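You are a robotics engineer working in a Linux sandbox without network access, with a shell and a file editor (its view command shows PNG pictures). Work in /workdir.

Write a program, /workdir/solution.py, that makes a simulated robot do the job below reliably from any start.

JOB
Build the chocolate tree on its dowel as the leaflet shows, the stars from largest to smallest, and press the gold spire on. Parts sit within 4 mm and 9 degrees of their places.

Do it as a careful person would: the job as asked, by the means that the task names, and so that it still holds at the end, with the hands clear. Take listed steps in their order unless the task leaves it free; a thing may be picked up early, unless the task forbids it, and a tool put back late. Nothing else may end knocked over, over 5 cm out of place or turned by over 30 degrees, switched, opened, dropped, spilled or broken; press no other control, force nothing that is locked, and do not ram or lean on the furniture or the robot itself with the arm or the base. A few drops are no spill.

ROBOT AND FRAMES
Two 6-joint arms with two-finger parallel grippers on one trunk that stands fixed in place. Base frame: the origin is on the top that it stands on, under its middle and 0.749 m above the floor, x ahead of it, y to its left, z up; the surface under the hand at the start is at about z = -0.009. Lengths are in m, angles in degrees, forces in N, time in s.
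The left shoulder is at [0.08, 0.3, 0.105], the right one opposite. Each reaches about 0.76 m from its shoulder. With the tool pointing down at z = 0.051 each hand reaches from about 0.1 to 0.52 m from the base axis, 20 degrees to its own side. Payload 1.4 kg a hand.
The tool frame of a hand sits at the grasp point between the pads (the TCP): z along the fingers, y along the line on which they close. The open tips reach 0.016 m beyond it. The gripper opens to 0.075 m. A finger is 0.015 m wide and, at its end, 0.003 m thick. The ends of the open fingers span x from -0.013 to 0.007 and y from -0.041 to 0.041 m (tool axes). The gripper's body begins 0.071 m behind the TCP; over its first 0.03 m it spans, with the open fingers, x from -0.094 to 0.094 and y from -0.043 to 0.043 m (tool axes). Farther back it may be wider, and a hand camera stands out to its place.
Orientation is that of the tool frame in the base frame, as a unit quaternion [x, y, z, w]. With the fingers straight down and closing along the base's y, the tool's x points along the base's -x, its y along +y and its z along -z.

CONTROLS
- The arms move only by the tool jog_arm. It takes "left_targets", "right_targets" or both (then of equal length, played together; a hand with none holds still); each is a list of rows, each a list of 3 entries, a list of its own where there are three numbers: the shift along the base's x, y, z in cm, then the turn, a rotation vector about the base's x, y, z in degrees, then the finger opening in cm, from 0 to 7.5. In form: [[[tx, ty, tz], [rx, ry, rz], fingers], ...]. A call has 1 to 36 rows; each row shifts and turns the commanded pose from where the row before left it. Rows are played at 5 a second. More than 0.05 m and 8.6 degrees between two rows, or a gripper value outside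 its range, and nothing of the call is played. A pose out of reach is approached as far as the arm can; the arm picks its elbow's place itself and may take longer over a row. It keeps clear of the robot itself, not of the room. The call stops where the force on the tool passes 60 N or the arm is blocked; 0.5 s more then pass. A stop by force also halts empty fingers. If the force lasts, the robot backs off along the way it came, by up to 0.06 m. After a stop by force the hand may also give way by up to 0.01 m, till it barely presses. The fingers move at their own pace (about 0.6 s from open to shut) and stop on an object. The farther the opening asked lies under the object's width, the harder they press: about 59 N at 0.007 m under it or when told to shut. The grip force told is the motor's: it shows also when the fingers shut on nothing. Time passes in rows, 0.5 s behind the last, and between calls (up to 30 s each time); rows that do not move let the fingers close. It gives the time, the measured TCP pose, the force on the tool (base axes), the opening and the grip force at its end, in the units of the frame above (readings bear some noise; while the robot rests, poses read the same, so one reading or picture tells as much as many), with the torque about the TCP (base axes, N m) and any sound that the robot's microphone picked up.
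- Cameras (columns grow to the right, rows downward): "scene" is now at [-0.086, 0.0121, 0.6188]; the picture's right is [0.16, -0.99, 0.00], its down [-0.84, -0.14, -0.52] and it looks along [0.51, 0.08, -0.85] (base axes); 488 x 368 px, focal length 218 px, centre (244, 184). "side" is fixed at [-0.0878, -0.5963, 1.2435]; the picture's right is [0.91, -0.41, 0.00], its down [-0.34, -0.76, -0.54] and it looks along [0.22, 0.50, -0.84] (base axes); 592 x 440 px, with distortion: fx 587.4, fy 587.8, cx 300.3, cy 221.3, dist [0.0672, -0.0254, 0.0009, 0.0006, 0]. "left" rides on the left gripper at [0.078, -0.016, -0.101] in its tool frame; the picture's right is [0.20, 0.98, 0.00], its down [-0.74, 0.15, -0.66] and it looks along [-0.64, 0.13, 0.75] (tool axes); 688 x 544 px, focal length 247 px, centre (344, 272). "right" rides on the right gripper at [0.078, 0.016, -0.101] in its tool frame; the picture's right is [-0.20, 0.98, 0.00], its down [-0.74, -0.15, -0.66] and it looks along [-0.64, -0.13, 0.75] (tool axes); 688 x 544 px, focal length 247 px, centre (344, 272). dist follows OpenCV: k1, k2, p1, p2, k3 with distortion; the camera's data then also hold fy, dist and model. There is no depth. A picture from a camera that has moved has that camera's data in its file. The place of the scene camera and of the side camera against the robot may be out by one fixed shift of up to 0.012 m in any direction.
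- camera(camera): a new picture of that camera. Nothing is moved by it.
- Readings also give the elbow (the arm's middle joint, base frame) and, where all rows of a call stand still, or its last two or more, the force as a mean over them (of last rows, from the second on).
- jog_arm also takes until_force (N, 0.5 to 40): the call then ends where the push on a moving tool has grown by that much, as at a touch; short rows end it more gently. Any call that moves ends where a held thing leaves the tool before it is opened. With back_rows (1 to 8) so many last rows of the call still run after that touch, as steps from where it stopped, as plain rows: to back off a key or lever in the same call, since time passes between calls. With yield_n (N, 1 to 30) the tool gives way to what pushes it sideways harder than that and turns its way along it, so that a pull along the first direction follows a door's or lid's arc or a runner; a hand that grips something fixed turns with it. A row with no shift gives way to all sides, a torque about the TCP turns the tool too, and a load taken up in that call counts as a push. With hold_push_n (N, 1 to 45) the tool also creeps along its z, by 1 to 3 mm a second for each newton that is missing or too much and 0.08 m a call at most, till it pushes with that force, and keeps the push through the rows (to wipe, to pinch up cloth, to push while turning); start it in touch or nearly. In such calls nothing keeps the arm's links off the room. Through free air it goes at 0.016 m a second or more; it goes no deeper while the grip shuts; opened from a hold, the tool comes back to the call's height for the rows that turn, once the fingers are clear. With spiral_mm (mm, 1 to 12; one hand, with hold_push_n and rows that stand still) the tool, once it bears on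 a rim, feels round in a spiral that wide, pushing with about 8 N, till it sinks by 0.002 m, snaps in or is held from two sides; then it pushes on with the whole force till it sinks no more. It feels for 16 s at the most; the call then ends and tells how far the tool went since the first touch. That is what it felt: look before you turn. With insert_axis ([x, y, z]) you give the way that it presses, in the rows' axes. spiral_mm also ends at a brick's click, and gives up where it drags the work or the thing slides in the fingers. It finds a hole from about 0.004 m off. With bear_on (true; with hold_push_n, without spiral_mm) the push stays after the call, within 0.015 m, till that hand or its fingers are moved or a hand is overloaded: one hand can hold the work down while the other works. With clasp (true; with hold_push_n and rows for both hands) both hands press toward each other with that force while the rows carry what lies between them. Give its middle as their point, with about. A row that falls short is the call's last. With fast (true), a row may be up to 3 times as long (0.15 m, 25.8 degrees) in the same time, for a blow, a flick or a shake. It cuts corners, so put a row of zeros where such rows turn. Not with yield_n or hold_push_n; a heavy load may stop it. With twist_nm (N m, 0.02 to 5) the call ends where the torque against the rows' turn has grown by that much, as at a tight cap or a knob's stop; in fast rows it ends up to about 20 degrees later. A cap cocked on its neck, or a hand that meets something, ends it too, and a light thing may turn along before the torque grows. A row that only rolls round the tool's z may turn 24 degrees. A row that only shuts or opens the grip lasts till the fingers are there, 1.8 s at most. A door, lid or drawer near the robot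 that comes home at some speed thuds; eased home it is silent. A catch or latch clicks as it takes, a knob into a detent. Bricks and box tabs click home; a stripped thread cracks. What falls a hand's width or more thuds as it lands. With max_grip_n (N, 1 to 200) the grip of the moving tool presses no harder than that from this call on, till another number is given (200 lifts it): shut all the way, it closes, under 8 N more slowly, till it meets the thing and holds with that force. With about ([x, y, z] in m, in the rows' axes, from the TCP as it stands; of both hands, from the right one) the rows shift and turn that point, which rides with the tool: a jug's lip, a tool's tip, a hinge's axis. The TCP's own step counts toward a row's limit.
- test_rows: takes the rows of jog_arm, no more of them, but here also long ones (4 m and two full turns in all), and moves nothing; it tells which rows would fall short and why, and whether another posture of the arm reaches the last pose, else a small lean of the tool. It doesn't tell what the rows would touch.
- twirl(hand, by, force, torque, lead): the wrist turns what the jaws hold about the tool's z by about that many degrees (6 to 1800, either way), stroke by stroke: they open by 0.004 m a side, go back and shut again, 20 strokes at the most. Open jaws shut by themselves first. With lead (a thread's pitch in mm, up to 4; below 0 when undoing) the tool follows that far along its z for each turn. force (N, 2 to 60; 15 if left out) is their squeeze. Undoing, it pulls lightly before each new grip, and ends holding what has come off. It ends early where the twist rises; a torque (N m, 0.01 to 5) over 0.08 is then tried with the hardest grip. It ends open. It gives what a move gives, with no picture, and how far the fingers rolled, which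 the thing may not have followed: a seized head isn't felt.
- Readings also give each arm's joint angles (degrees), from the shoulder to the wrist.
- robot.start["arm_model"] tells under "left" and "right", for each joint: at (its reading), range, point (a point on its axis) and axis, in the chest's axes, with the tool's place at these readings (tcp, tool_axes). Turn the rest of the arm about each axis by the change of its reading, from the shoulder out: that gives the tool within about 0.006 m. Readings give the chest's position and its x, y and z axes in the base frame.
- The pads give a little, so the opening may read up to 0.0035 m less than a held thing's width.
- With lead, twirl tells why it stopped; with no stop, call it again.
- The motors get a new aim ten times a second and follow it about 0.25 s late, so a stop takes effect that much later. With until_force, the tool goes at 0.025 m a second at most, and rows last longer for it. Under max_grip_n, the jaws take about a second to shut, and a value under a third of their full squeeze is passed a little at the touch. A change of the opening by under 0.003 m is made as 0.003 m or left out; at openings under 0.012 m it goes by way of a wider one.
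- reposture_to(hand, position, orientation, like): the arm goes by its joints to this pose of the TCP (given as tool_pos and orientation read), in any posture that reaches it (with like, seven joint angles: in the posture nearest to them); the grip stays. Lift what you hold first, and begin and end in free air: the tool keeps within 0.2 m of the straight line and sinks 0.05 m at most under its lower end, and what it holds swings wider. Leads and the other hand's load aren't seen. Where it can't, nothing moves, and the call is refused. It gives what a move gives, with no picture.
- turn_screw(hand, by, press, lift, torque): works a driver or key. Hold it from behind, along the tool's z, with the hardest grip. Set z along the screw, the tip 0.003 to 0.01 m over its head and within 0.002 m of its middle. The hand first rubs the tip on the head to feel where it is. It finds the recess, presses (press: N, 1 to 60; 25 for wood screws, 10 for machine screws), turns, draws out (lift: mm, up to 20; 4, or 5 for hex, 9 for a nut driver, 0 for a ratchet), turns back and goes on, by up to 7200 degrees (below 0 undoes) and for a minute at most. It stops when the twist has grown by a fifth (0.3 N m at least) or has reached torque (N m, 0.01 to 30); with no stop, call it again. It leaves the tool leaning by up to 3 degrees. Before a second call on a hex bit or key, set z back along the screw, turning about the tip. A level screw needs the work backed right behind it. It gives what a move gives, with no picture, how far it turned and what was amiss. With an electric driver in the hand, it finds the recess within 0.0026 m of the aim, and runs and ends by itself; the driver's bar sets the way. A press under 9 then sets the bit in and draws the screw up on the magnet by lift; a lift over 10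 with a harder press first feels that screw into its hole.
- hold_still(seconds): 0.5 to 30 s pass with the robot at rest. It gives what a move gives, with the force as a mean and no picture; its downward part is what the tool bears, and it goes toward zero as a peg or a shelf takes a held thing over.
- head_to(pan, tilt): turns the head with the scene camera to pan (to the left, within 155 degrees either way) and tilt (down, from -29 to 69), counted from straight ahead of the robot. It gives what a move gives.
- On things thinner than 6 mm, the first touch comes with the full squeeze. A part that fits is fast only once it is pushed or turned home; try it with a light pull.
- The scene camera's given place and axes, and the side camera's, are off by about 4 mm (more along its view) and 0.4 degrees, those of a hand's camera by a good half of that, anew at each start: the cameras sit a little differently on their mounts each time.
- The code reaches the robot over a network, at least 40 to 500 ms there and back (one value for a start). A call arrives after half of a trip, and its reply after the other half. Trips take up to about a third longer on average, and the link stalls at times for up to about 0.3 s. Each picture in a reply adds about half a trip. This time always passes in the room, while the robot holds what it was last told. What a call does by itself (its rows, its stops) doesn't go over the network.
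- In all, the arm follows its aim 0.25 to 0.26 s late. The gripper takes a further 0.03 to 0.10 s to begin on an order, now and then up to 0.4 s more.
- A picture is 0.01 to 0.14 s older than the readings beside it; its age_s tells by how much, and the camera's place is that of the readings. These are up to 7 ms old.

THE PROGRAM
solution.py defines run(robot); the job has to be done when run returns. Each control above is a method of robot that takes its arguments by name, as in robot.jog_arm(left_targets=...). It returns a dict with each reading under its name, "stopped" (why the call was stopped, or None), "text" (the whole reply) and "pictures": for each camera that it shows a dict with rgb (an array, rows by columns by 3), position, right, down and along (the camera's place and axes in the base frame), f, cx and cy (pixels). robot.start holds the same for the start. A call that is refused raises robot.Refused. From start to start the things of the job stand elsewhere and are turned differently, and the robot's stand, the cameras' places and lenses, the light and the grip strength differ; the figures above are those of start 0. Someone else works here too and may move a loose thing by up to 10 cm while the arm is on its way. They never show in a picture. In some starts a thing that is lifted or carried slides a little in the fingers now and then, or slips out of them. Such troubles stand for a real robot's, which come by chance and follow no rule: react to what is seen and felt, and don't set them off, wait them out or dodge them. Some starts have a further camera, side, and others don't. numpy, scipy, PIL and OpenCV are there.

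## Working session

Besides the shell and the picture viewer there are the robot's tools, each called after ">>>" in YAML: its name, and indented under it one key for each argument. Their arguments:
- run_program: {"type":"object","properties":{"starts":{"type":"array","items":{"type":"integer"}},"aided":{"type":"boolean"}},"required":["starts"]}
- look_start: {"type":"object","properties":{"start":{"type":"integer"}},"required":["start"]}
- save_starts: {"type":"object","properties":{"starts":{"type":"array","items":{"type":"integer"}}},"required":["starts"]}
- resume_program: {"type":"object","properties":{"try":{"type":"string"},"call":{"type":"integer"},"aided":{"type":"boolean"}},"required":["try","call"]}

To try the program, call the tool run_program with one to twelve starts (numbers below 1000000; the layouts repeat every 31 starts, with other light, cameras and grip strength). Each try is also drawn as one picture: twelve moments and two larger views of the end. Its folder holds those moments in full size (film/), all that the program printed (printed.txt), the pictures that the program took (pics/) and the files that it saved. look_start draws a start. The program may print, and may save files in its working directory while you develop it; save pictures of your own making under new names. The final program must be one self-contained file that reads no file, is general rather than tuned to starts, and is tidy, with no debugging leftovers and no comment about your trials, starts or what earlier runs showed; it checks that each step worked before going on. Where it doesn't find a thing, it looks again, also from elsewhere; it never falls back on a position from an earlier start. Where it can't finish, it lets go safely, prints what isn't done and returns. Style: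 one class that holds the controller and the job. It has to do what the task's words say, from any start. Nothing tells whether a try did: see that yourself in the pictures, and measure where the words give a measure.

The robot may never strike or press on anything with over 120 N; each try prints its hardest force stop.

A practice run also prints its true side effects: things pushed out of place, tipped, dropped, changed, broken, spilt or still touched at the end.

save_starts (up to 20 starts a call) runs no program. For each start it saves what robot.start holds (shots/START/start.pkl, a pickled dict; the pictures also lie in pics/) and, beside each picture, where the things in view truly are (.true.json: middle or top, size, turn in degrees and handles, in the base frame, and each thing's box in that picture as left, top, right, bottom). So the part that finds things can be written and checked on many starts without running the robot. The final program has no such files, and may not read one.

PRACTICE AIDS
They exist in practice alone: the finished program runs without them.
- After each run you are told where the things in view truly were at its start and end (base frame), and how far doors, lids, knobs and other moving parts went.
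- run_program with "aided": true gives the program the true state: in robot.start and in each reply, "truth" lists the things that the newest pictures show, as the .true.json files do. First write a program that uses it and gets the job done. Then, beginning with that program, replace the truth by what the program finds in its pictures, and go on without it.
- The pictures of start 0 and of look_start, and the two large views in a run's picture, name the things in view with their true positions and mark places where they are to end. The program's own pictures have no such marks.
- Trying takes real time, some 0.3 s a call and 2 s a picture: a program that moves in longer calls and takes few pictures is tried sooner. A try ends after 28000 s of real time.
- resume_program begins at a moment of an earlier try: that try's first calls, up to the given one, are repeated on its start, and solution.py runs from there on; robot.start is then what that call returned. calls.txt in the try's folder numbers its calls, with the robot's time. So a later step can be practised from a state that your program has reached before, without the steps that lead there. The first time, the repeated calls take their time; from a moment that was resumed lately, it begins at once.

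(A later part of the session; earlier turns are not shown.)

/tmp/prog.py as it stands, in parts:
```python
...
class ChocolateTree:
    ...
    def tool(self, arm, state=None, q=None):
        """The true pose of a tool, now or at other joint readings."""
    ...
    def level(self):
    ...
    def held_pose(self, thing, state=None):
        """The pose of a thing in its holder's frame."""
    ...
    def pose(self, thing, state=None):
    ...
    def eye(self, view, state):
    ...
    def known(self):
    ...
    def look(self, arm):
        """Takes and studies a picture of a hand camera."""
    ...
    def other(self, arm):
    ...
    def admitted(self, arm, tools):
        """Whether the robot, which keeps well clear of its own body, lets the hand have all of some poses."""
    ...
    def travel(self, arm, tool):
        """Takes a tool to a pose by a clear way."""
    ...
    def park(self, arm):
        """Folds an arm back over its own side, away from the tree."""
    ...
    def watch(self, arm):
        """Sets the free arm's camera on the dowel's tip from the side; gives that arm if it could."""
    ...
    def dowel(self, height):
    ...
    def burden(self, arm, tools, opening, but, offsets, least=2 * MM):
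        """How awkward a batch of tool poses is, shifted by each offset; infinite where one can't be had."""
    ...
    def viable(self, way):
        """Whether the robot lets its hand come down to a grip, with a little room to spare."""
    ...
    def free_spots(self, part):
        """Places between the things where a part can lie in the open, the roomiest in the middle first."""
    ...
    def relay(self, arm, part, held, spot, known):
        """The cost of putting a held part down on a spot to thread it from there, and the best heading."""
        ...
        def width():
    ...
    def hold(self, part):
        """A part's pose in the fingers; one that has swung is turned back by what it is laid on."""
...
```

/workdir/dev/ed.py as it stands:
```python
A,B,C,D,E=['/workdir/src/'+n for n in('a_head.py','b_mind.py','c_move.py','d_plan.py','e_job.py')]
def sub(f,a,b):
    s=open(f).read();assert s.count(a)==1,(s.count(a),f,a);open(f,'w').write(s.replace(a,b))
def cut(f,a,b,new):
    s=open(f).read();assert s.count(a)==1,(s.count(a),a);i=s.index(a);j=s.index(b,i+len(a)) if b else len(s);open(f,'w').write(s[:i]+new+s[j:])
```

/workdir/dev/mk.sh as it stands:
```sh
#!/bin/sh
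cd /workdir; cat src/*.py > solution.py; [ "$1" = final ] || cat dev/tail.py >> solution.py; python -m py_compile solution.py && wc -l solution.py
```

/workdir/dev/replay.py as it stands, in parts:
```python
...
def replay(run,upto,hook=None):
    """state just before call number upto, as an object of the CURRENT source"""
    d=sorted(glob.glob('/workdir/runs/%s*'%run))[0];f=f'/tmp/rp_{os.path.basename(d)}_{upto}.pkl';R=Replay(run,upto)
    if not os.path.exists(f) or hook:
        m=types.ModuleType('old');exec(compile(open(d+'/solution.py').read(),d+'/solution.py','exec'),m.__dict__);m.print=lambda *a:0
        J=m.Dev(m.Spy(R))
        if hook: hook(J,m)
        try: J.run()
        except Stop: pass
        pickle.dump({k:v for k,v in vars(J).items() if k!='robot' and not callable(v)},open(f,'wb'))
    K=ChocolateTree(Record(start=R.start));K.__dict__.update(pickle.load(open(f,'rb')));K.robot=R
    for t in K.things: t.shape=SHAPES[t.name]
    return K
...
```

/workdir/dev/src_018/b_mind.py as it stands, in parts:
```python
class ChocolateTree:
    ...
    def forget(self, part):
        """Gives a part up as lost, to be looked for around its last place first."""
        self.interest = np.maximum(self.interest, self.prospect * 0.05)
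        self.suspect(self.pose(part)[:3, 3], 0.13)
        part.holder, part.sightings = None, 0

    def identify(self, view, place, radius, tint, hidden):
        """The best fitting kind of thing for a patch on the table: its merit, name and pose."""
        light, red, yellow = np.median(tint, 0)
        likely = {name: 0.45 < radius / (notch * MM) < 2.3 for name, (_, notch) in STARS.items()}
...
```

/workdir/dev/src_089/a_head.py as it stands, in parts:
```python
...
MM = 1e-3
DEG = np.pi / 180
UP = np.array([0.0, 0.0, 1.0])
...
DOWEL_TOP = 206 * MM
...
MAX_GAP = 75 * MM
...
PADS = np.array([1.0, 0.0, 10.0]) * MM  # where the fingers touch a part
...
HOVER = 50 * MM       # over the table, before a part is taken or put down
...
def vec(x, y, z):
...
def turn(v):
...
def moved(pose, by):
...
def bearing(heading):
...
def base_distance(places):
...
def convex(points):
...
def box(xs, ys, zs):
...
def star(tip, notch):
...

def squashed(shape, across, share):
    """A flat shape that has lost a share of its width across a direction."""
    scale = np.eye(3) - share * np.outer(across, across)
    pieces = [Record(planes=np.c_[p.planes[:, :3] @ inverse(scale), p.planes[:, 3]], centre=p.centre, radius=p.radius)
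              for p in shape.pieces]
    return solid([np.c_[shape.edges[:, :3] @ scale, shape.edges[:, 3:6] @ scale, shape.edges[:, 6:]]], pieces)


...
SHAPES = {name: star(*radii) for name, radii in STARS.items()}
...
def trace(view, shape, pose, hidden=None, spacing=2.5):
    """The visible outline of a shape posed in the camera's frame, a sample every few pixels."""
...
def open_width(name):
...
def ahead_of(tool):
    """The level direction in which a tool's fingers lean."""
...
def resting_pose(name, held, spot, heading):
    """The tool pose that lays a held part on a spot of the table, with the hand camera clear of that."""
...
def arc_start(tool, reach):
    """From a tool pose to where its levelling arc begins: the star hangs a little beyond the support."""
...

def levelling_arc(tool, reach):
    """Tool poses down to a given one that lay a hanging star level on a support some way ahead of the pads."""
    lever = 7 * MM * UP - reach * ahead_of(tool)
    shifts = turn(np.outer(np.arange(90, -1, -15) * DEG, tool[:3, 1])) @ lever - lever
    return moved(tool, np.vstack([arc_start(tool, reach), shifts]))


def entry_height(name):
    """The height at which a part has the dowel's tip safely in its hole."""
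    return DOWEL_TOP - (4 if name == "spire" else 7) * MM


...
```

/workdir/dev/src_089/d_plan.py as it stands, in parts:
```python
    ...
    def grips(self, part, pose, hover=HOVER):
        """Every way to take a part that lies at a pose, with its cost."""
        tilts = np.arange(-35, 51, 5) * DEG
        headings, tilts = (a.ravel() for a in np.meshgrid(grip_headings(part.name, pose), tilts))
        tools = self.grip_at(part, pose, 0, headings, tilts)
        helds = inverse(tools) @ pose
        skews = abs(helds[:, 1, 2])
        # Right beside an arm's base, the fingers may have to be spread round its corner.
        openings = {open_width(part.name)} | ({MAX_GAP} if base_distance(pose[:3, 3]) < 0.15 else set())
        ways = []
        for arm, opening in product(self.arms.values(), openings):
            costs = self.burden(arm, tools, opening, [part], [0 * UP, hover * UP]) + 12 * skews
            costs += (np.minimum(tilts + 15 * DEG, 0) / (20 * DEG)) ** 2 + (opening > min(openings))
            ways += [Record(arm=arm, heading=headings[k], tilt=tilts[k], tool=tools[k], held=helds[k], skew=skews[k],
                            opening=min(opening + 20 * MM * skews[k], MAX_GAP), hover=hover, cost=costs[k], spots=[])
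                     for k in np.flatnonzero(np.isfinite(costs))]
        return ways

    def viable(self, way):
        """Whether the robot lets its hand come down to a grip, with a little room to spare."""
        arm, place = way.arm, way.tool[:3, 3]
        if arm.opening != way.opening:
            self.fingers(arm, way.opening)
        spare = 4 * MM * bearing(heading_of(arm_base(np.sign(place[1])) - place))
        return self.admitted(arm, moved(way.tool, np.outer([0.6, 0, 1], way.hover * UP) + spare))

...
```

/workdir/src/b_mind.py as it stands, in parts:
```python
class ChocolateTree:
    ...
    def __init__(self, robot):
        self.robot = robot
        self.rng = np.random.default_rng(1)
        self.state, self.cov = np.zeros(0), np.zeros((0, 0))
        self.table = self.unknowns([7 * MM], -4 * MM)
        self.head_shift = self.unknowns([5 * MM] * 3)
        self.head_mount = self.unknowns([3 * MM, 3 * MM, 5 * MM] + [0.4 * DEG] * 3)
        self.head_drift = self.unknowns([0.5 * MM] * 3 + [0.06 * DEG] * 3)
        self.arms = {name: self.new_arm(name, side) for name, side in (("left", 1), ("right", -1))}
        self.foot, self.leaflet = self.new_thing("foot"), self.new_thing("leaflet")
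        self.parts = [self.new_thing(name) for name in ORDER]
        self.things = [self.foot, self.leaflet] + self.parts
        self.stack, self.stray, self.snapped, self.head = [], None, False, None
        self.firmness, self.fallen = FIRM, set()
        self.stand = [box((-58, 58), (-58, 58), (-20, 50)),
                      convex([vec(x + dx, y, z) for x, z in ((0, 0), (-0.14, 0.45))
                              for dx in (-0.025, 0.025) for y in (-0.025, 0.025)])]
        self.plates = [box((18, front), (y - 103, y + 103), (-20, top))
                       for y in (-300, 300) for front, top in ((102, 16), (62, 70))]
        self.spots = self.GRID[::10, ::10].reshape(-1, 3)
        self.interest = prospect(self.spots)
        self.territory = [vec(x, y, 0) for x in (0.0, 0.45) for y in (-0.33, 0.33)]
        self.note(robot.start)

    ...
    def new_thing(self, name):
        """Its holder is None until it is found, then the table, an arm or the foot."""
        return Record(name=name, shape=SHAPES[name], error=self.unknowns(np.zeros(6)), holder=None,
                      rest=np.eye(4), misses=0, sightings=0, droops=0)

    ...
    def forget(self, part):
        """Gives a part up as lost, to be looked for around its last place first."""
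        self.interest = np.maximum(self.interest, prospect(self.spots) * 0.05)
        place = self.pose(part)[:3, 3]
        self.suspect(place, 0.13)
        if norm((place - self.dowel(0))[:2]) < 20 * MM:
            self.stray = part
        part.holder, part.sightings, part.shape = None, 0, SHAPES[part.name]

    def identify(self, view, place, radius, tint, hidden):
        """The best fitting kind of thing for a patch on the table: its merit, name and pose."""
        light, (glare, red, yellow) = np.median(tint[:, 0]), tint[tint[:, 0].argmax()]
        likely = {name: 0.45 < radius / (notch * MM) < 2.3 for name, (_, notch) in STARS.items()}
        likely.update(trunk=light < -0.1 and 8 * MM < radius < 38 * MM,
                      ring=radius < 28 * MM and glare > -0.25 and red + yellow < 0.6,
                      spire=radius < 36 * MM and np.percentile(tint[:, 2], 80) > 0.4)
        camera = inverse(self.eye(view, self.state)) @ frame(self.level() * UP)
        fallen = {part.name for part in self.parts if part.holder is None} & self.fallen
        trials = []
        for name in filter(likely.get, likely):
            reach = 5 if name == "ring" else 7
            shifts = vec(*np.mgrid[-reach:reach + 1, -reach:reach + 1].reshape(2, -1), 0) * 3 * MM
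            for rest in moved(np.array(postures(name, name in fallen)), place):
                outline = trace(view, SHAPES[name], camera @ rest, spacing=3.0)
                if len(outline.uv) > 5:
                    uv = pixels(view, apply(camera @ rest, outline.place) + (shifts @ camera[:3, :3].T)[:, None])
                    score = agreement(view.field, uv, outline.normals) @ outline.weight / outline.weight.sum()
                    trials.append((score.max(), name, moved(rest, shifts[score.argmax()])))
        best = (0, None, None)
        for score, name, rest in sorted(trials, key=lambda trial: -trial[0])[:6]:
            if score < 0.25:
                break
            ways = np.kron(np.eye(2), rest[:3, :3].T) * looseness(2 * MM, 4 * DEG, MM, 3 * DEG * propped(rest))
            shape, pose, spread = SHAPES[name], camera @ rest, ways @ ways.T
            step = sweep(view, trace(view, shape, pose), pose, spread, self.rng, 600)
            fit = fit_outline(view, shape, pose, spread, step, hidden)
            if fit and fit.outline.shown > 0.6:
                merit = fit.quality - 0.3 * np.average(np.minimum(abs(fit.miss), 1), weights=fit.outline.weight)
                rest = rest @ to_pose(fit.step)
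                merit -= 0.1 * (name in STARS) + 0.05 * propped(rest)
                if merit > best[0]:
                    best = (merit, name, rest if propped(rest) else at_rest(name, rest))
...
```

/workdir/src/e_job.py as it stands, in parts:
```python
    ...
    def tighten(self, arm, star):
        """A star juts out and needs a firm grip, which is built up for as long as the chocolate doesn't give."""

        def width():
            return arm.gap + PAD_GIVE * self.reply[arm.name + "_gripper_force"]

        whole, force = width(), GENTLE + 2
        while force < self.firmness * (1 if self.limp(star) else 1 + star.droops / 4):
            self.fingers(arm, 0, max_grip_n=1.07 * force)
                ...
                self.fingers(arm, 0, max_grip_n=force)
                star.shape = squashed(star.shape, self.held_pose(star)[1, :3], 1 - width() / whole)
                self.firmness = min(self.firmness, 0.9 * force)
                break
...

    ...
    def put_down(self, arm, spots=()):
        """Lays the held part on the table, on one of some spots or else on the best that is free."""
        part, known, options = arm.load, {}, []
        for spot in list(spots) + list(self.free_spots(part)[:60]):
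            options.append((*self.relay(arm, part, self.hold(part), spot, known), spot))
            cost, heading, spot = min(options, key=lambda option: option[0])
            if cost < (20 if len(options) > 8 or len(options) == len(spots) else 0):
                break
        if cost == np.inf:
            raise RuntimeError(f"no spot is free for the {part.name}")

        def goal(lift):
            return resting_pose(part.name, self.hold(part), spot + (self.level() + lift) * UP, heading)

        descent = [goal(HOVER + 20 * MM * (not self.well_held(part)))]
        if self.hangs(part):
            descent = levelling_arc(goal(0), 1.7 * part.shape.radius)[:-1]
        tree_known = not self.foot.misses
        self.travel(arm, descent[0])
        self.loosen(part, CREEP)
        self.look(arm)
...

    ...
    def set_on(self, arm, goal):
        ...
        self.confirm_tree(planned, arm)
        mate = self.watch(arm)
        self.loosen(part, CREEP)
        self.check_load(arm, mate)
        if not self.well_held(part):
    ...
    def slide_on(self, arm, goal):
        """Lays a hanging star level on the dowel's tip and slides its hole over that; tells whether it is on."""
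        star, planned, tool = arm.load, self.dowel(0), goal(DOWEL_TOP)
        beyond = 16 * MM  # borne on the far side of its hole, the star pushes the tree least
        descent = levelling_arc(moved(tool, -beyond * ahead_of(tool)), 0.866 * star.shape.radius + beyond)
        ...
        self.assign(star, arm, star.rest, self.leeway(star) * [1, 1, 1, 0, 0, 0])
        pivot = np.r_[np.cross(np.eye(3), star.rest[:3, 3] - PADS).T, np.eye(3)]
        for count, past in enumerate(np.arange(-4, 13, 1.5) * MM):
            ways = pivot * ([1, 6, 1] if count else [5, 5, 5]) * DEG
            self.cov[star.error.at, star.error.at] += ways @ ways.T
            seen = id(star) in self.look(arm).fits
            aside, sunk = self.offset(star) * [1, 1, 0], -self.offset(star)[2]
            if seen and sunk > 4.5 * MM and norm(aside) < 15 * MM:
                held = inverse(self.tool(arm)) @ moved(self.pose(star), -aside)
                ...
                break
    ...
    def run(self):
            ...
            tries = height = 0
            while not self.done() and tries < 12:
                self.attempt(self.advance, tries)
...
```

```bash
cd /workdir/dev; cat > e20.py <<'EOF'
from ed import *
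# dents
sub(A,'''def squashed(shape, across, share):
    """A flat shape that has lost a share of its width across a direction."""
    scale = np.eye(3) - share * np.outer(across, across)
''','''def squashed(shape, directions, share):
    """A flat shape that has lost a share of its width in one or two directions."""
    scale = np.eye(3) - share * directions.T @ directions
''')
sub(E,'''                star.shape = squashed(star.shape, self.held_pose(star)[1, :3], 1 - width() / whole)
''','''                dent = 1 - width() / whole
                star.shape, star.dent = squashed(star.shape, self.held_pose(star)[1:2, :3], dent), star.dent + dent
''')
sub(B,'sightings=0, droops=0)','sightings=0, droops=0, dent=0)')
sub(B,'''        part.holder, part.sightings, part.shape = None, 0, SHAPES[part.name]
''','''        part.holder, part.sightings = None, 0
        if part.dent:
            # Which of its tips were dented is no longer known.
            part.shape = squashed(SHAPES[part.name], np.eye(2, 3), 0.7 * part.dent)
''')
sub(B,'''        trials = []
        for name in filter(likely.get, likely):''','''        shapes, trials = {part.name: part.shape for part in self.parts}, []
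        for name in filter(likely.get, likely):''')
sub(B,'outline = trace(view, SHAPES[name], camera @ rest, spacing=3.0)','outline = trace(view, shapes[name], camera @ rest, spacing=3.0)')
sub(B,'shape, pose, spread = SHAPES[name], camera @ rest','shape, pose, spread = shapes[name], camera @ rest')
# the stand
sub(B,'''        self.stand = [box((-58, 58), (-58, 58), (-20, 50)),
''','''        self.stand = [convex([vec(-0.004, 0, z) + 0.062 * bearing(angle * DEG)
                              for z in (-0.02, 0.05) for angle in range(0, 360, 30)]),
''')
# openings
cut(D,'''        # Right beside an arm's base, the fingers''','''    def viable(''','''        needed = np.minimum(open_width(part.name) + 5 * MM * np.round(4 * skews), MAX_GAP)
        # Right beside an arm's base, the fingers may have to be spread round its corner.
        cornered = base_distance(pose[:3, 3]) < 0.15 and needed.min() < MAX_GAP
        ways = []
        for arm, spread in product(self.arms.values(), range(1 + cornered)):
            openings = np.maximum(needed, spread * MAX_GAP)
            costs = 12 * skews + (np.minimum(tilts + 15 * DEG, 0) / (20 * DEG)) ** 2 + spread
            for opening in np.unique(openings):
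                some = openings == opening
                costs[some] += self.burden(arm, tools[some], opening, [part], [0 * UP, hover * UP])
            ways += [Record(arm=arm, heading=headings[k], tilt=tilts[k], tool=tools[k], held=helds[k], skew=skews[k],
                            opening=openings[k], hover=hover, cost=costs[k], spots=[])
                     for k in np.flatnonzero(np.isfinite(costs))]
        return ways

''')
# the arc
cut(A,'def levelling_arc(','def entry_height','''def levelling_arc(tool, reach, beyond=0.0):
    """Tool poses down to a given one that lay a hanging star level on a support some way ahead of the pads."""
    lever = 7 * MM * UP - (reach + beyond) * ahead_of(tool)
    shifts = turn(np.outer(np.arange(90, -1, -15) * DEG, tool[:3, 1])) @ lever - lever
    return moved(tool, np.vstack([arc_start(tool, reach), shifts - beyond * ahead_of(tool)]))


''')
cut(E,'''        star, planned, tool = arm.load, self.dowel(0), goal(DOWEL_TOP)
''','''        self.travel(arm, descent[0])
        self.confirm_tree''','''        star, planned = arm.load, self.dowel(0)
        # Borne beyond its hole, the star pushes the tree least.
        descent = levelling_arc(goal(DOWEL_TOP), 0.866 * star.shape.radius, beyond=16 * MM)
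        self.park(self.other(arm))
''')
sub(E,'''        pivot = np.r_[np.cross(np.eye(3), star.rest[:3, 3] - PADS).T, np.eye(3)]
''','''        mate = self.watch(arm)
        pivot = np.r_[np.cross(np.eye(3), star.rest[:3, 3] - PADS).T, np.eye(3)]
''')
sub(E,'''            seen = id(star) in self.look(arm).fits
''','''            seen = [id(star) in self.look(viewer).fits for viewer in (mate, arm) if viewer]
''')
sub(E,'if seen and sunk > 4.5','if any(seen) and sunk > 4.5')
# put_down
cut(E,'''        part, known, options = arm.load, {}, []
''','''        descent = [goal(HOVER''','''        part, known, options = arm.load, {}, []

        def goal(lift):
            return resting_pose(part.name, self.hold(part), spot + (self.level() + lift) * UP, heading)

        for spot in list(spots) + list(self.free_spots(part)[:60]):
            cost, heading = self.relay(arm, part, self.hold(part), spot, known)
            options.append((cost if cost < np.inf and self.admitted(arm, goal(0)[None]) else np.inf, heading, spot))
            cost, heading, spot = min(options, key=lambda option: option[0])
            if cost < (20 if len(options) > 8 or len(options) == len(spots) else 0):
                break
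        if cost == np.inf:
            raise RuntimeError(f"no spot is free for the {part.name}")
''')
sub(E,'tries < 12','tries < 16')
EOF
python e20.py; awk 'length>120' ../src/*.py; grep -n -A8 "^def convex\|^def box" ../src/a_head.py; sed -i 's/    for t in K.things: t.shape=SHAPES\[t.name\]/    for t in K.things: t.shape=t.shape if t.name in STARS and not np.array_equal(t.shape.edges,SHAPES[t.name].edges) else SHAPES[t.name]/' replay.py; python res.py 094_start311 922
```

```text
204:def convex(points):
205-    points = np.reshape(points, (-1, 3))
206-    planes = np.unique(ConvexHull(points).equations.round(6), axis=0)
207-    centre = (points.min(0) + points.max(0)) / 2
208-    return Record(planes=planes, centre=centre, radius=norm(points - centre).max())
209-
210-
211:def box(xs, ys, zs):
212-    return convex(np.array([(x, y, z) for x in xs for y in ys for z in zs]) * MM)
213-
214-
215-def solid(edges, pieces, flanks=None, shine=0.0):
216-    """A shape; shine is the share of its outline that reflections are expected to spoil."""
217-    edges = np.vstack(edges)
218-    return Record(edges=edges, pieces=pieces, flanks=flanks, shine=shine,
219-                  radius=norm(edges[:, :2]).max(), height=edges[:, 2].max())
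```

>>> resume_program:
  try: "094_start311"
  call: 922

```text
start 311: the program ran to its end; ended at 1355 s after 149 calls; force stops 0; side effects: none; picture: runs/095_start311/film.png
truly, at the start (base frame, m): marble tree foot middle [0.288, -0.028, 0.095], turned 142.0 degrees; chocolate trunk middle [0.342, 0.177, 0.005], turned 67.0 degrees; chocolate star middle [0.184, -0.213, -0.002], turned -170.0 degrees; white chocolate ring middle [0.357, 0.417, -0.001], turned -143.0 degrees; chocolate star middle [0.445, 0.235, -0.002], turned -143.0 degrees; white chocolate ring middle [0.469, 0.002, -0.001], turned 42.0 degrees; chocolate star middle [0.548, 0.442, -0.002], turned -107.0 degrees; white chocolate ring middle [0.417, 0.064, -0.001], turned -44.0 degrees; chocolate star middle [0.235, 0.227, -0.002], turned -160.0 degrees; white chocolate ring middle [0.477, -0.174, -0.001], turned -168.0 degrees; chocolate star middle [0.661, 0.231, -0.002], turned 167.0 degrees; white chocolate ring middle [0.612, 0.138, -0.001], turned 148.0 degrees; chocolate star middle [0.038, 0.102, -0.002], turned -180.0 degrees; gold spire middle [0.09, -0.055, 0.006], turned 70.0 degrees; chocolate tree leaflet middle [0.76, 0.088, 0.125], turned -134.0 degrees
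truly, at the end (base frame, m): marble tree foot middle [0.288, -0.025, 0.095], turned 142.0 degrees; chocolate trunk middle [0.288, -0.026, 0.029], turned 87.0 degrees; chocolate star middle [0.288, -0.026, 0.048], turned -147.0 degrees; white chocolate ring middle [0.288, -0.025, 0.165], turned 137.0 degrees; chocolate star middle [0.288, -0.026, 0.074], turned -178.0 degrees; white chocolate ring middle [0.288, -0.025, 0.087], turned 36.0 degrees; chocolate star middle [0.288, -0.026, 0.1], turned 152.0 degrees; white chocolate ring middle [0.288, -0.025, 0.061], turned -75.0 degrees; chocolate star middle [0.287, -0.025, 0.126], turned -177.0 degrees; white chocolate ring middle [0.287, -0.026, 0.113], turned -118.0 degrees; chocolate star middle [0.288, -0.025, 0.152], turned 92.0 degrees; white chocolate ring middle [0.288, -0.026, 0.139], turned 144.0 degrees; chocolate star middle [0.287, -0.025, 0.178], turned -58.0 degrees; gold spire middle [0.288, -0.025, 0.219], turned 133.0 degrees
stack 13 snapped True calls 147 pics 20 clock 1354.7 cpu 11
```

```bash
cd /workdir/dev; grep PLAN ../runs/095_start311/dev.txt; sh mk.sh; df -h /workdir | tail -1
```

```text
PLAN 42 t1195 spire right h34 a-15 cost 12.0 relay [ 8.6 -2.3]
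PLAN 75 t1250 spire left h13 a-5 cost 0.2  [18.7  9.9]
2269 solution.py
/dev/vda        252G  9.8G   72G  12% /
```

>>> run_program:
  starts: [301,227,318,319,320,321,322,323,324,325,326,342]

```text
start 301: the program ran to its end; ended at 1259 s after 1138 calls; force stops 0; side effects: none; picture: runs/096_start301/film.png
truly, at the start (base frame, m): marble tree foot middle [0.382, 0.022, 0.095], turned -174.0 degrees; chocolate trunk middle [0.252, 0.269, 0.005], turned -28.0 degrees; chocolate star middle [0.512, -0.312, -0.002], turned -172.0 degrees; white chocolate ring middle [0.28, 0.162, -0.001], turned -9.0 degrees; chocolate star middle [0.385, 0.205, -0.002], turned 72.0 degrees; white chocolate ring middle [0.273, -0.19, -0.001], turned 112.0 degrees; chocolate star middle [0.288, 0.39, -0.002], turned 157.0 degrees; white chocolate ring middle [0.346, -0.269, -0.001], turned 16.0 degrees; chocolate star middle [0.431, -0.189, -0.002], turned 174.0 degrees; white chocolate ring middle [0.108, -0.109, -0.001], turned 145.0 degrees; chocolate star middle [0.079, 0.157, -0.002], turned -82.0 degrees; white chocolate ring middle [0.478, 0.318, -0.001], turned 86.0 degrees; chocolate star middle [0.396, -0.413, -0.002], turned 55.0 degrees; gold spire middle [0.159, 0.047, 0.006], turned -143.0 degrees; chocolate tree leaflet middle [0.611, 0.385, 0.125], turned -86.0 degrees
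truly, at the end (base frame, m): marble tree foot middle [0.375, 0.025, 0.095], turned -174.0 degrees; chocolate trunk middle [0.375, 0.026, 0.029], turned -62.0 degrees; chocolate star middle [0.375, 0.026, 0.048], turned -108.0 degrees; white chocolate ring middle [0.375, 0.025, 0.061], turned -41.0 degrees; chocolate star middle [0.375, 0.026, 0.074], turned 40.0 degrees; white chocolate ring middle [0.376, 0.025, 0.087], turned 146.0 degrees; chocolate star middle [0.375, 0.026, 0.1], turned 70.0 degrees; white chocolate ring middle [0.376, 0.026, 0.113], turned 55.0 degrees; chocolate star middle [0.375, 0.026, 0.126], turned -139.0 degrees; white chocolate ring middle [0.375, 0.026, 0.139], turned -149.0 degrees; chocolate star middle [0.375, 0.026, 0.152], turned -170.0 degrees; white chocolate ring middle [0.375, 0.026, 0.165], turned 47.0 degrees; chocolate star middle [0.375, 0.026, 0.178], turned 162.0 degrees; gold spire middle [0.375, 0.025, 0.219], turned -142.0 degrees; chocolate tree leaflet middle [0.611, 0.385, 0.125], turned -86.0 degrees
Trouble: the ring didn't go onto the dowel.
Trouble: the star 2 drooped in the fingers.
Trouble: the star 5 didn't go onto the dowel.
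stack 13 snapped True calls 1138 pics 191 clock 1259.1 cpu 84

start 227: the program ran to its end; ended at 1497 s after 1132 calls; force stops 0; side effects: none; picture: runs/096_start227/film.png
truly, at the start (base frame, m): marble tree foot middle [0.331, -0.218, 0.094], turned -97.0 degrees; chocolate trunk middle [0.42, 0.149, 0.004], turned -50.0 degrees; chocolate star middle [0.229, -0.629, -0.003], turned 15.0 degrees; white chocolate ring middle [0.144, -0.009, -0.002], turned 158.0 degrees; chocolate star middle [0.136, -0.125, -0.003], turned 146.0 degrees; white chocolate ring middle [0.35, -0.348, -0.002], turned 3.0 degrees; chocolate star middle [0.279, 0.145, -0.003], turned -87.0 degrees; white chocolate ring middle [0.274, -0.442, -0.002], turned -172.0 degrees; chocolate star middle [0.366, -0.431, -0.003], turned -18.0 degrees; white chocolate ring middle [0.484, -0.263, -0.002], turned -126.0 degrees; chocolate star middle [0.378, -0.061, -0.003], turned -152.0 degrees; white chocolate ring middle [0.531, 0.077, -0.002], turned 1.0 degrees; chocolate star middle [0.116, -0.436, -0.003], turned -90.0 degrees; gold spire middle [0.564, -0.343, 0.005], turned 105.0 degrees; chocolate tree leaflet middle [0.678, 0.019, 0.124], turned -96.0 degrees
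truly, at the end (base frame, m): marble tree foot middle [0.327, -0.218, 0.094], turned -97.0 degrees; chocolate trunk middle [0.327, -0.218, 0.028], turned -90.0 degrees; chocolate star middle [0.327, -0.218, 0.047], turned 88.0 degrees; white chocolate ring middle [0.326, -0.218, 0.138], turned 103.0 degrees; chocolate star middle [0.327, -0.217, 0.073], turned 59.0 degrees; white chocolate ring middle [0.327, -0.218, 0.06], turned 2.0 degrees; chocolate star middle [0.327, -0.218, 0.099], turned -151.0 degrees; white chocolate ring middle [0.327, -0.218, 0.086], turned -107.0 degrees; chocolate star middle [0.327, -0.218, 0.125], turned 59.0 degrees; white chocolate ring middle [0.327, -0.218, 0.112], turned -46.0 degrees; chocolate star middle [0.326, -0.218, 0.151], turned -152.0 degrees; white chocolate ring middle [0.327, -0.218, 0.164], turned 0.0 degrees; chocolate star middle [0.327, -0.217, 0.177], turned 59.0 degrees; gold spire middle [0.327, -0.218, 0.218], turned 107.0 degrees
Trouble: the star 1 drooped in the fingers.
Trouble: the star 1 slipped out of the fingers.
Trouble: the star 1 isn't where it was.
Trouble: the star 2 drooped in the fingers.
Trouble: the ring isn't where it was.
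stack 13 snapped True calls 1132 pics 200 clock 1496.5 cpu 103

start 318: the program ran to its end; ended at 1339 s after 1154 calls; force stops 0; side effects: none; picture: runs/096_start318/film.png
truly, at the start (base frame, m): marble tree foot middle [0.493, -0.149, 0.102], turned -22.0 degrees; chocolate trunk middle [0.212, 0.097, 0.012], turned -54.0 degrees; chocolate star middle [0.399, -0.431, 0.005], turned -133.0 degrees; white chocolate ring middle [0.259, 0.174, 0.006], turned 57.0 degrees; chocolate star middle [0.373, 0.047, 0.005], turned -101.0 degrees; white chocolate ring middle [0.374, 0.197, 0.006], turned 178.0 degrees; chocolate star middle [0.252, 0.392, 0.005], turned 38.0 degrees; white chocolate ring middle [0.248, -0.436, 0.006], turned 70.0 degrees; chocolate star middle [0.184, -0.084, 0.005], turned 85.0 degrees; white chocolate ring middle [0.29, -0.081, 0.006], turned -101.0 degrees; chocolate star middle [0.454, 0.277, 0.005], turned 65.0 degrees; white chocolate ring middle [0.483, 0.366, 0.006], turned 83.0 degrees; chocolate star middle [0.078, -0.129, 0.005], turned 34.0 degrees; gold spire middle [0.274, -0.295, 0.012], turned 178.0 degrees; chocolate tree leaflet middle [0.645, 0.195, 0.132], turned -93.0 degrees
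truly, at the end (base frame, m): marble tree foot middle [0.494, -0.149, 0.102], turned -21.0 degrees; chocolate trunk middle [0.495, -0.148, 0.036], turned -154.0 degrees; chocolate star middle [0.494, -0.148, 0.055], turned -71.0 degrees; white chocolate ring middle [0.494, -0.148, 0.146], turned 2.0 degrees; chocolate star middle [0.494, -0.149, 0.081], turned -101.0 degrees; white chocolate ring middle [0.495, -0.149, 0.094], turned 139.0 degrees; chocolate star middle [0.494, -0.148, 0.107], turned -71.0 degrees; white chocolate ring middle [0.495, -0.148, 0.12], turned 165.0 degrees; chocolate star middle [0.494, -0.149, 0.133], turned -41.0 degrees; white chocolate ring middle [0.495, -0.148, 0.068], turned -129.0 degrees; chocolate star middle [0.494, -0.148, 0.159], turned -11.0 degrees; white chocolate ring middle [0.495, -0.148, 0.172], turned -47.0 degrees; chocolate star middle [0.495, -0.148, 0.185], turned 78.0 degrees; gold spire middle [0.494, -0.149, 0.225], turned -159.0 degrees
stack 13 snapped True calls 1154 pics 184 clock 1338.5 cpu 77

start 319: the program ran to its end; ended at 1375 s after 1082 calls; force stops 0; side effects: none; picture: runs/096_start319/film.png
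truly, at the start (base frame, m): marble tree foot middle [0.299, 0.092, 0.098], turned -179.0 degrees; chocolate trunk middle [0.359, 0.489, 0.007], turned 98.0 degrees; chocolate star middle [0.535, -0.162, 0.0], turned 145.0 degrees; white chocolate ring middle [0.495, 0.126, 0.001], turned 122.0 degrees; chocolate star middle [0.25, 0.284, 0.0], turned -5.0 degrees; white chocolate ring middle [0.276, -0.178, 0.001], turned -75.0 degrees; chocolate star middle [0.44, 0.292, 0.0], turned 172.0 degrees; white chocolate ring middle [0.331, -0.184, 0.001], turned 131.0 degrees; chocolate star middle [0.416, -0.327, 0.0], turned 173.0 degrees; white chocolate ring middle [0.271, -0.053, 0.001], turned 141.0 degrees; chocolate star middle [0.514, 0.431, 0.0], turned 113.0 degrees; white chocolate ring middle [0.482, 0.054, 0.001], turned 73.0 degrees; chocolate star middle [0.144, -0.171, 0.0], turned -145.0 degrees; gold spire middle [0.548, -0.022, 0.008], turned -180.0 degrees; chocolate tree leaflet middle [0.676, 0.233, 0.127], turned -93.0 degrees
truly, at the end (base frame, m): marble tree foot middle [0.299, 0.091, 0.098], turned -179.0 degrees; chocolate trunk middle [0.299, 0.092, 0.031], turned 27.0 degrees; chocolate star middle [0.299, 0.091, 0.05], turned -150.0 degrees; white chocolate ring middle [0.299, 0.091, 0.115], turned 113.0 degrees; chocolate star middle [0.299, 0.091, 0.076], turned -60.0 degrees; white chocolate ring middle [0.3, 0.092, 0.141], turned -40.0 degrees; chocolate star middle [0.299, 0.092, 0.102], turned 90.0 degrees; white chocolate ring middle [0.299, 0.092, 0.167], turned 152.0 degrees; chocolate star middle [0.299, 0.091, 0.128], turned -179.0 degrees; white chocolate ring middle [0.3, 0.091, 0.063], turned 150.0 degrees; chocolate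 star middle [0.299, 0.092, 0.154], turned 30.0 degrees; chocolate star middle [0.299, 0.092, 0.18], turned -60.0 degrees; gold spire middle [0.299, 0.091, 0.221], turned -130.0 degrees
Trouble: the star 3 isn't where it was.
stack 13 snapped True calls 1082 pics 183 clock 1374.8 cpu 83

start 320: the program ran to its end; ended at 1407 s after 1002 calls; force stops 0; side effects: none; picture: runs/096_start320/film.png
truly, at the start (base frame, m): marble tree foot middle [0.331, -0.218, 0.094], turned -97.0 degrees; chocolate trunk middle [0.42, 0.149, 0.004], turned -50.0 degrees; chocolate star middle [0.229, -0.629, -0.003], turned 15.0 degrees; white chocolate ring middle [0.144, -0.009, -0.002], turned 158.0 degrees; chocolate star middle [0.136, -0.125, -0.003], turned 146.0 degrees; white chocolate ring middle [0.35, -0.348, -0.002], turned 3.0 degrees; chocolate star middle [0.279, 0.145, -0.003], turned -87.0 degrees; white chocolate ring middle [0.274, -0.442, -0.002], turned -172.0 degrees; chocolate star middle [0.366, -0.431, -0.003], turned -18.0 degrees; white chocolate ring middle [0.484, -0.263, -0.002], turned -126.0 degrees; chocolate star middle [0.378, -0.061, -0.003], turned -152.0 degrees; white chocolate ring middle [0.531, 0.077, -0.002], turned 1.0 degrees; chocolate star middle [0.116, -0.436, -0.003], turned -90.0 degrees; gold spire middle [0.564, -0.342, 0.005], turned 105.0 degrees; chocolate tree leaflet middle [0.678, 0.019, 0.124], turned -96.0 degrees
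truly, at the end (base frame, m): marble tree foot middle [0.332, -0.217, 0.094], turned -97.0 degrees; chocolate trunk middle [0.332, -0.217, 0.028], turned -89.0 degrees; chocolate star middle [0.333, -0.217, 0.047], turned 129.0 degrees; white chocolate ring middle [0.332, -0.217, 0.138], turned 102.0 degrees; chocolate star middle [0.333, -0.217, 0.073], turned -141.0 degrees; white chocolate ring middle [0.332, -0.217, 0.06], turned 23.0 degrees; chocolate star middle [0.333, -0.217, 0.099], turned -111.0 degrees; white chocolate ring middle [0.332, -0.217, 0.112], turned -121.0 degrees; chocolate star middle [0.332, -0.217, 0.125], turned 39.0 degrees; white chocolate ring middle [0.332, -0.217, 0.086], turned -136.0 degrees; chocolate star middle [0.332, -0.218, 0.151], turned -111.0 degrees; white chocolate ring middle [0.332, -0.218, 0.164], turned -8.0 degrees; chocolate star middle [0.332, -0.218, 0.177], turned 40.0 degrees; gold spire middle [0.332, -0.217, 0.218], turned 109.0 degrees
Trouble: the star 5 isn't where it was.
stack 13 snapped True calls 1002 pics 176 clock 1406.4 cpu 91

start 321: the program ran to its end; ended at 999 s after 839 calls; force stops 0; side effects: none; picture: runs/096_start321/film.png
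truly, at the start (base frame, m): marble tree foot middle [0.196, -0.053, 0.097], turned -94.0 degrees; chocolate trunk middle [0.464, -0.071, 0.006], turned 145.0 degrees; chocolate star middle [0.49, -0.409, -0.001], turned 5.0 degrees; white chocolate ring middle [0.276, 0.082, 0.0], turned -10.0 degrees; chocolate star middle [0.405, 0.129, -0.001], turned 27.0 degrees; white chocolate ring middle [0.293, -0.418, 0.0], turned -89.0 degrees; chocolate star middle [0.385, 0.372, -0.001], turned 3.0 degrees; white chocolate ring middle [0.505, -0.139, 0.0], turned -69.0 degrees; chocolate star middle [0.214, -0.291, -0.001], turned -101.0 degrees; white chocolate ring middle [0.327, -0.278, 0.0], turned 29.0 degrees; chocolate star middle [0.504, 0.308, -0.001], turned 130.0 degrees; white chocolate ring middle [0.166, 0.161, 0.0], turned 33.0 degrees; chocolate star middle [0.097, -0.453, -0.001], turned -135.0 degrees; gold spire middle [0.336, -0.118, 0.007], turned 97.0 degrees; chocolate tree leaflet middle [0.66, 0.16, 0.126], turned -95.0 degrees
truly, at the end (base frame, m): marble tree foot middle [0.196, -0.053, 0.097], turned -94.0 degrees; chocolate trunk middle [0.195, -0.053, 0.03], turned 120.0 degrees; chocolate star middle [0.195, -0.053, 0.049], turned 71.0 degrees; white chocolate ring middle [0.196, -0.052, 0.062], turned -2.0 degrees; chocolate star middle [0.195, -0.053, 0.075], turned -20.0 degrees; white chocolate ring middle [0.196, -0.053, 0.166], turned 1.0 degrees; chocolate star middle [0.196, -0.053, 0.101], turned -110.0 degrees; white chocolate ring middle [0.195, -0.053, 0.14], turned -9.0 degrees; chocolate star middle [0.195, -0.053, 0.127], turned 40.0 degrees; white chocolate ring middle [0.196, -0.053, 0.114], turned 89.0 degrees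; chocolate star middle [0.196, -0.052, 0.153], turned 71.0 degrees; white chocolate ring middle [0.196, -0.053, 0.088], turned -41.0 degrees; chocolate star middle [0.195, -0.053, 0.179], turned 100.0 degrees; gold spire middle [0.196, -0.053, 0.22], turned 112.0 degrees
stack 13 snapped True calls 839 pics 170 clock 999.0 cpu 76

start 322: the program ran to its end; ended at 1153 s after 903 calls; force stops 0; side effects: none; picture: runs/096_start322/film.png
truly, at the start (base frame, m): marble tree foot middle [0.179, 0.026, 0.094], turned -60.0 degrees; chocolate trunk middle [0.474, 0.228, 0.003], turned -118.0 degrees; chocolate star middle [0.654, -0.097, -0.004], turned 71.0 degrees; white chocolate ring middle [0.284, 0.34, -0.003], turned -93.0 degrees; chocolate star middle [0.354, 0.171, -0.004], turned -139.0 degrees; white chocolate ring middle [0.311, -0.279, -0.003], turned 124.0 degrees; chocolate star middle [0.252, 0.423, -0.004], turned 18.0 degrees; white chocolate ring middle [0.203, -0.117, -0.003], turned -177.0 degrees; chocolate star middle [0.378, -0.181, -0.004], turned -161.0 degrees; white chocolate ring middle [0.397, 0.024, -0.003], turned -169.0 degrees; chocolate star middle [0.395, 0.351, -0.004], turned 86.0 degrees; white chocolate ring middle [0.477, 0.299, -0.003], turned -71.0 degrees; chocolate star middle [0.385, -0.045, -0.004], turned 98.0 degrees; gold spire middle [0.515, 0.034, 0.004], turned 118.0 degrees; chocolate tree leaflet middle [0.617, 0.365, 0.123], turned -85.0 degrees
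truly, at the end (base frame, m): marble tree foot middle [0.179, 0.026, 0.094], turned -60.0 degrees; chocolate trunk middle [0.179, 0.026, 0.027], turned -172.0 degrees; chocolate star middle [0.179, 0.026, 0.046], turned 100.0 degrees; white chocolate ring middle [0.179, 0.026, 0.111], turned 153.0 degrees; chocolate star middle [0.179, 0.026, 0.072], turned -170.0 degrees; white chocolate ring middle [0.179, 0.026, 0.137], turned -173.0 degrees; chocolate star middle [0.179, 0.026, 0.098], turned -140.0 degrees; white chocolate ring middle [0.179, 0.026, 0.059], turned 155.0 degrees; chocolate star middle [0.179, 0.026, 0.124], turned -170.0 degrees; white chocolate ring middle [0.179, 0.027, 0.085], turned 163.0 degrees; chocolate star middle [0.179, 0.026, 0.15], turned 39.0 degrees; white chocolate ring middle [0.18, 0.026, 0.163], turned -141.0 degrees; chocolate star middle [0.179, 0.026, 0.176], turned 70.0 degrees; gold spire middle [0.179, 0.026, 0.217], turned 124.0 degrees; chocolate tree leaflet middle [0.617, 0.365, 0.123], turned -85.0 degrees
stack 13 snapped True calls 903 pics 175 clock 1152.7 cpu 76

start 323: the program ran to its end; ended at 1045 s after 914 calls; force stops 0; side effects: none; picture: runs/096_start323/film.png
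truly, at the start (base frame, m): marble tree foot middle [0.241, -0.069, 0.097], turned 78.0 degrees; chocolate trunk middle [0.497, 0.083, 0.007], turned -71.0 degrees; chocolate star middle [0.472, -0.451, 0.0], turned 24.0 degrees; white chocolate ring middle [0.279, 0.063, 0.001], turned -168.0 degrees; chocolate star middle [0.403, 0.223, 0.0], turned 171.0 degrees; white chocolate ring middle [0.247, -0.351, 0.001], turned -2.0 degrees; chocolate star middle [0.184, 0.22, 0.0], turned 97.0 degrees; white chocolate ring middle [0.332, -0.225, 0.001], turned -7.0 degrees; chocolate star middle [0.478, -0.058, 0.0], turned -11.0 degrees; white chocolate ring middle [0.424, -0.31, 0.001], turned 7.0 degrees; chocolate star middle [0.404, 0.351, 0.0], turned -21.0 degrees; white chocolate ring middle [0.41, 0.034, 0.001], turned 51.0 degrees; chocolate star middle [0.477, -0.154, 0.0], turned 73.0 degrees; gold spire middle [0.361, 0.113, 0.007], turned -143.0 degrees; chocolate tree leaflet middle [0.657, 0.238, 0.126], turned -92.0 degrees
truly, at the end (base frame, m): marble tree foot middle [0.241, -0.068, 0.097], turned 78.0 degrees; chocolate trunk middle [0.241, -0.067, 0.031], turned -51.0 degrees; chocolate star middle [0.241, -0.067, 0.05], turned 60.0 degrees; white chocolate ring middle [0.241, -0.068, 0.063], turned 147.0 degrees; chocolate star middle [0.241, -0.067, 0.076], turned 150.0 degrees; white chocolate ring middle [0.241, -0.067, 0.14], turned 108.0 degrees; chocolate star middle [0.241, -0.068, 0.102], turned 60.0 degrees; white chocolate ring middle [0.241, -0.068, 0.089], turned 17.0 degrees; chocolate star middle [0.24, -0.068, 0.127], turned -29.0 degrees; white chocolate ring middle [0.241, -0.068, 0.166], turned 57.0 degrees; chocolate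 star middle [0.241, -0.068, 0.153], turned -119.0 degrees; white chocolate ring middle [0.241, -0.067, 0.114], turned 20.0 degrees; chocolate star middle [0.241, -0.067, 0.179], turned 92.0 degrees; gold spire middle [0.241, -0.068, 0.22], turned 124.0 degrees
stack 13 snapped True calls 914 pics 169 clock 1045.2 cpu 77

start 324: the program ran to its end; ended at 1240 s after 965 calls; force stops 0; side effects: none; picture: runs/096_start324/film.png
truly, at the start (base frame, m): marble tree foot middle [0.351, 0.029, 0.098], turned -93.0 degrees; chocolate trunk middle [0.216, -0.013, 0.008], turned -41.0 degrees; chocolate star middle [0.39, -0.208, 0.001], turned -76.0 degrees; white chocolate ring middle [0.096, 0.089, 0.002], turned 121.0 degrees; chocolate star middle [0.284, 0.233, 0.001], turned 107.0 degrees; white chocolate ring middle [0.212, 0.067, 0.002], turned -11.0 degrees; chocolate star middle [0.265, 0.431, 0.001], turned 73.0 degrees; white chocolate ring middle [0.472, -0.32, 0.002], turned -124.0 degrees; chocolate star middle [0.546, -0.094, 0.001], turned 162.0 degrees; white chocolate ring middle [0.386, -0.318, 0.002], turned 1.0 degrees; chocolate star middle [0.408, 0.298, 0.001], turned 127.0 degrees; white chocolate ring middle [0.604, 0.052, 0.002], turned 152.0 degrees; chocolate star middle [0.365, -0.428, 0.001], turned -21.0 degrees; gold spire middle [0.193, -0.165, 0.009], turned 4.0 degrees; chocolate tree leaflet middle [0.611, 0.328, 0.128], turned -87.0 degrees
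truly, at the end (base frame, m): marble tree foot middle [0.353, 0.028, 0.098], turned -93.0 degrees; chocolate trunk middle [0.353, 0.028, 0.032], turned 5.0 degrees; chocolate star middle [0.352, 0.028, 0.051], turned -40.0 degrees; white chocolate ring middle [0.353, 0.028, 0.116], turned 66.0 degrees; chocolate star middle [0.352, 0.028, 0.077], turned 50.0 degrees; white chocolate ring middle [0.352, 0.028, 0.064], turned -22.0 degrees; chocolate star middle [0.352, 0.028, 0.103], turned -100.0 degrees; white chocolate ring middle [0.352, 0.028, 0.168], turned -58.0 degrees; chocolate star middle [0.353, 0.028, 0.129], turned 171.0 degrees; white chocolate ring middle [0.353, 0.028, 0.142], turned 66.0 degrees; chocolate star middle [0.352, 0.028, 0.155], turned 81.0 degrees; white chocolate ring middle [0.353, 0.028, 0.09], turned 172.0 degrees; chocolate star middle [0.353, 0.028, 0.181], turned 50.0 degrees; gold spire middle [0.353, 0.028, 0.222], turned 143.0 degrees; chocolate tree leaflet middle [0.611, 0.328, 0.128], turned -87.0 degrees
Trouble: the star 1 isn't where it was.
stack 13 snapped True calls 965 pics 174 clock 1240.3 cpu 76

start 325: the program ran to its end; ended at 1271 s after 1079 calls; force stops 0; side effects: none; picture: runs/096_start325/film.png
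truly, at the start (base frame, m): marble tree foot middle [0.15, 0.038, 0.1], turned 77.0 degrees; chocolate trunk middle [0.446, 0.308, 0.01], turned 98.0 degrees; chocolate star middle [0.52, -0.363, 0.003], turned -75.0 degrees; white chocolate ring middle [0.385, 0.145, 0.004], turned 114.0 degrees; chocolate star middle [0.518, -0.122, 0.003], turned -48.0 degrees; white chocolate ring middle [0.259, -0.264, 0.004], turned 51.0 degrees; chocolate star middle [0.342, 0.39, 0.003], turned 128.0 degrees; white chocolate ring middle [0.33, 0.016, 0.004], turned 11.0 degrees; chocolate star middle [0.342, -0.08, 0.003], turned 140.0 degrees; white chocolate ring middle [0.199, -0.177, 0.004], turned 158.0 degrees; chocolate star middle [0.502, 0.421, 0.003], turned 123.0 degrees; white chocolate ring middle [0.119, 0.167, 0.004], turned -18.0 degrees; chocolate star middle [0.139, -0.41, 0.003], turned 91.0 degrees; gold spire middle [0.216, -0.347, 0.011], turned -176.0 degrees; chocolate tree leaflet middle [0.657, 0.232, 0.13], turned -97.0 degrees
truly, at the end (base frame, m): marble tree foot middle [0.147, 0.039, 0.1], turned 76.0 degrees; chocolate trunk middle [0.147, 0.038, 0.034], turned 9.0 degrees; chocolate star middle [0.147, 0.038, 0.053], turned -10.0 degrees; white chocolate ring middle [0.147, 0.039, 0.144], turned 149.0 degrees; chocolate star middle [0.147, 0.039, 0.079], turned -40.0 degrees; white chocolate ring middle [0.147, 0.039, 0.17], turned 62.0 degrees; chocolate star middle [0.147, 0.039, 0.105], turned -10.0 degrees; white chocolate ring middle [0.147, 0.039, 0.092], turned 46.0 degrees; chocolate star middle [0.147, 0.039, 0.131], turned 140.0 degrees; white chocolate ring middle [0.148, 0.038, 0.118], turned 138.0 degrees; chocolate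 star middle [0.147, 0.039, 0.157], turned -10.0 degrees; white chocolate ring middle [0.148, 0.038, 0.066], turned -104.0 degrees; chocolate star middle [0.147, 0.039, 0.183], turned -161.0 degrees; gold spire middle [0.147, 0.039, 0.224], turned -98.0 degrees
stack 13 snapped True calls 1079 pics 183 clock 1271.0 cpu 85

start 326: the program ran to its end; ended at 1354 s after 889 calls; force stops 0; side effects: none; picture: runs/096_start326/film.png
truly, at the start (base frame, m): marble tree foot middle [0.346, 0.091, 0.1], turned -81.0 degrees; chocolate trunk middle [0.224, 0.153, 0.01], turned 87.0 degrees; chocolate star middle [0.621, -0.132, 0.003], turned -111.0 degrees; white chocolate ring middle [0.265, 0.224, 0.004], turned 87.0 degrees; chocolate star middle [0.296, 0.379, 0.003], turned 35.0 degrees; white chocolate ring middle [0.448, -0.082, 0.004], turned 107.0 degrees; chocolate star middle [0.445, 0.291, 0.003], turned 94.0 degrees; white chocolate ring middle [0.296, -0.194, 0.004], turned 142.0 degrees; chocolate star middle [0.559, 0.034, 0.003], turned -51.0 degrees; white chocolate ring middle [0.365, -0.243, 0.004], turned 132.0 degrees; chocolate star middle [0.495, 0.422, 0.003], turned 114.0 degrees; white chocolate ring middle [0.373, -0.058, 0.004], turned -124.0 degrees; chocolate star middle [0.197, 0.057, 0.003], turned -111.0 degrees; gold spire middle [0.41, -0.148, 0.01], turned 120.0 degrees; chocolate tree leaflet middle [0.653, 0.313, 0.129], turned -93.0 degrees
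truly, at the end (base frame, m): marble tree foot middle [0.346, 0.091, 0.1], turned -81.0 degrees; chocolate trunk middle [0.346, 0.092, 0.034], turned 91.0 degrees; chocolate star middle [0.345, 0.091, 0.053], turned -101.0 degrees; white chocolate ring middle [0.346, 0.091, 0.092], turned 62.0 degrees; chocolate star middle [0.345, 0.091, 0.079], turned -71.0 degrees; white chocolate ring middle [0.346, 0.091, 0.117], turned 82.0 degrees; chocolate star middle [0.345, 0.091, 0.105], turned 79.0 degrees; white chocolate ring middle [0.345, 0.091, 0.143], turned 161.0 degrees; chocolate star middle [0.345, 0.091, 0.13], turned -11.0 degrees; white chocolate ring middle [0.345, 0.091, 0.169], turned 152.0 degrees; chocolate star middle [0.345, 0.091, 0.156], turned 79.0 degrees; chocolate star middle [0.345, 0.091, 0.182], turned -70.0 degrees; gold spire middle [0.346, 0.091, 0.223], turned -132.0 degrees
Trouble: the ring isn't where it was.
stack 13 snapped True calls 889 pics 178 clock 1354.2 cpu 75

start 342: the program ran to its end; ended at 1126 s after 964 calls; force stops 0; side effects: none; picture: runs/096_start342/film.png
truly, at the start (base frame, m): marble tree foot middle [0.288, -0.028, 0.095], turned 142.0 degrees; chocolate trunk middle [0.342, 0.177, 0.005], turned 67.0 degrees; chocolate star middle [0.184, -0.213, -0.002], turned -170.0 degrees; white chocolate ring middle [0.357, 0.417, -0.001], turned -143.0 degrees; chocolate star middle [0.445, 0.235, -0.002], turned -143.0 degrees; white chocolate ring middle [0.469, 0.002, -0.001], turned 42.0 degrees; chocolate star middle [0.548, 0.442, -0.002], turned -107.0 degrees; white chocolate ring middle [0.417, 0.064, -0.001], turned -44.0 degrees; chocolate star middle [0.235, 0.227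, -0.002], turned -160.0 degrees; white chocolate ring middle [0.477, -0.174, -0.001], turned -168.0 degrees; chocolate star middle [0.661, 0.231, -0.002], turned 167.0 degrees; white chocolate ring middle [0.612, 0.138, -0.001], turned 148.0 degrees; chocolate star middle [0.038, 0.102, -0.002], turned -180.0 degrees; gold spire middle [0.09, -0.055, 0.006], turned 70.0 degrees; chocolate tree leaflet middle [0.76, 0.088, 0.125], turned -134.0 degrees
truly, at the end (base frame, m): marble tree foot middle [0.288, -0.028, 0.095], turned 142.0 degrees; chocolate trunk middle [0.288, -0.028, 0.029], turned 86.0 degrees; chocolate star middle [0.288, -0.028, 0.048], turned -139.0 degrees; white chocolate ring middle [0.288, -0.028, 0.165], turned 138.0 degrees; chocolate star middle [0.288, -0.028, 0.074], turned 131.0 degrees; white chocolate ring middle [0.289, -0.028, 0.087], turned 23.0 degrees; chocolate star middle [0.288, -0.029, 0.1], turned 161.0 degrees; white chocolate ring middle [0.288, -0.028, 0.061], turned -66.0 degrees; chocolate star middle [0.288, -0.028, 0.126], turned -169.0 degrees; white chocolate ring middle [0.288, -0.028, 0.113], turned -118.0 degrees; chocolate star middle [0.288, -0.028, 0.152], turned 101.0 degrees; white chocolate ring middle [0.288, -0.028, 0.139], turned 113.0 degrees; chocolate star middle [0.288, -0.029, 0.178], turned -108.0 degrees; gold spire middle [0.288, -0.028, 0.219], turned 120.0 degrees
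stack 13 snapped True calls 964 pics 177 clock 1126.0 cpu 80
```

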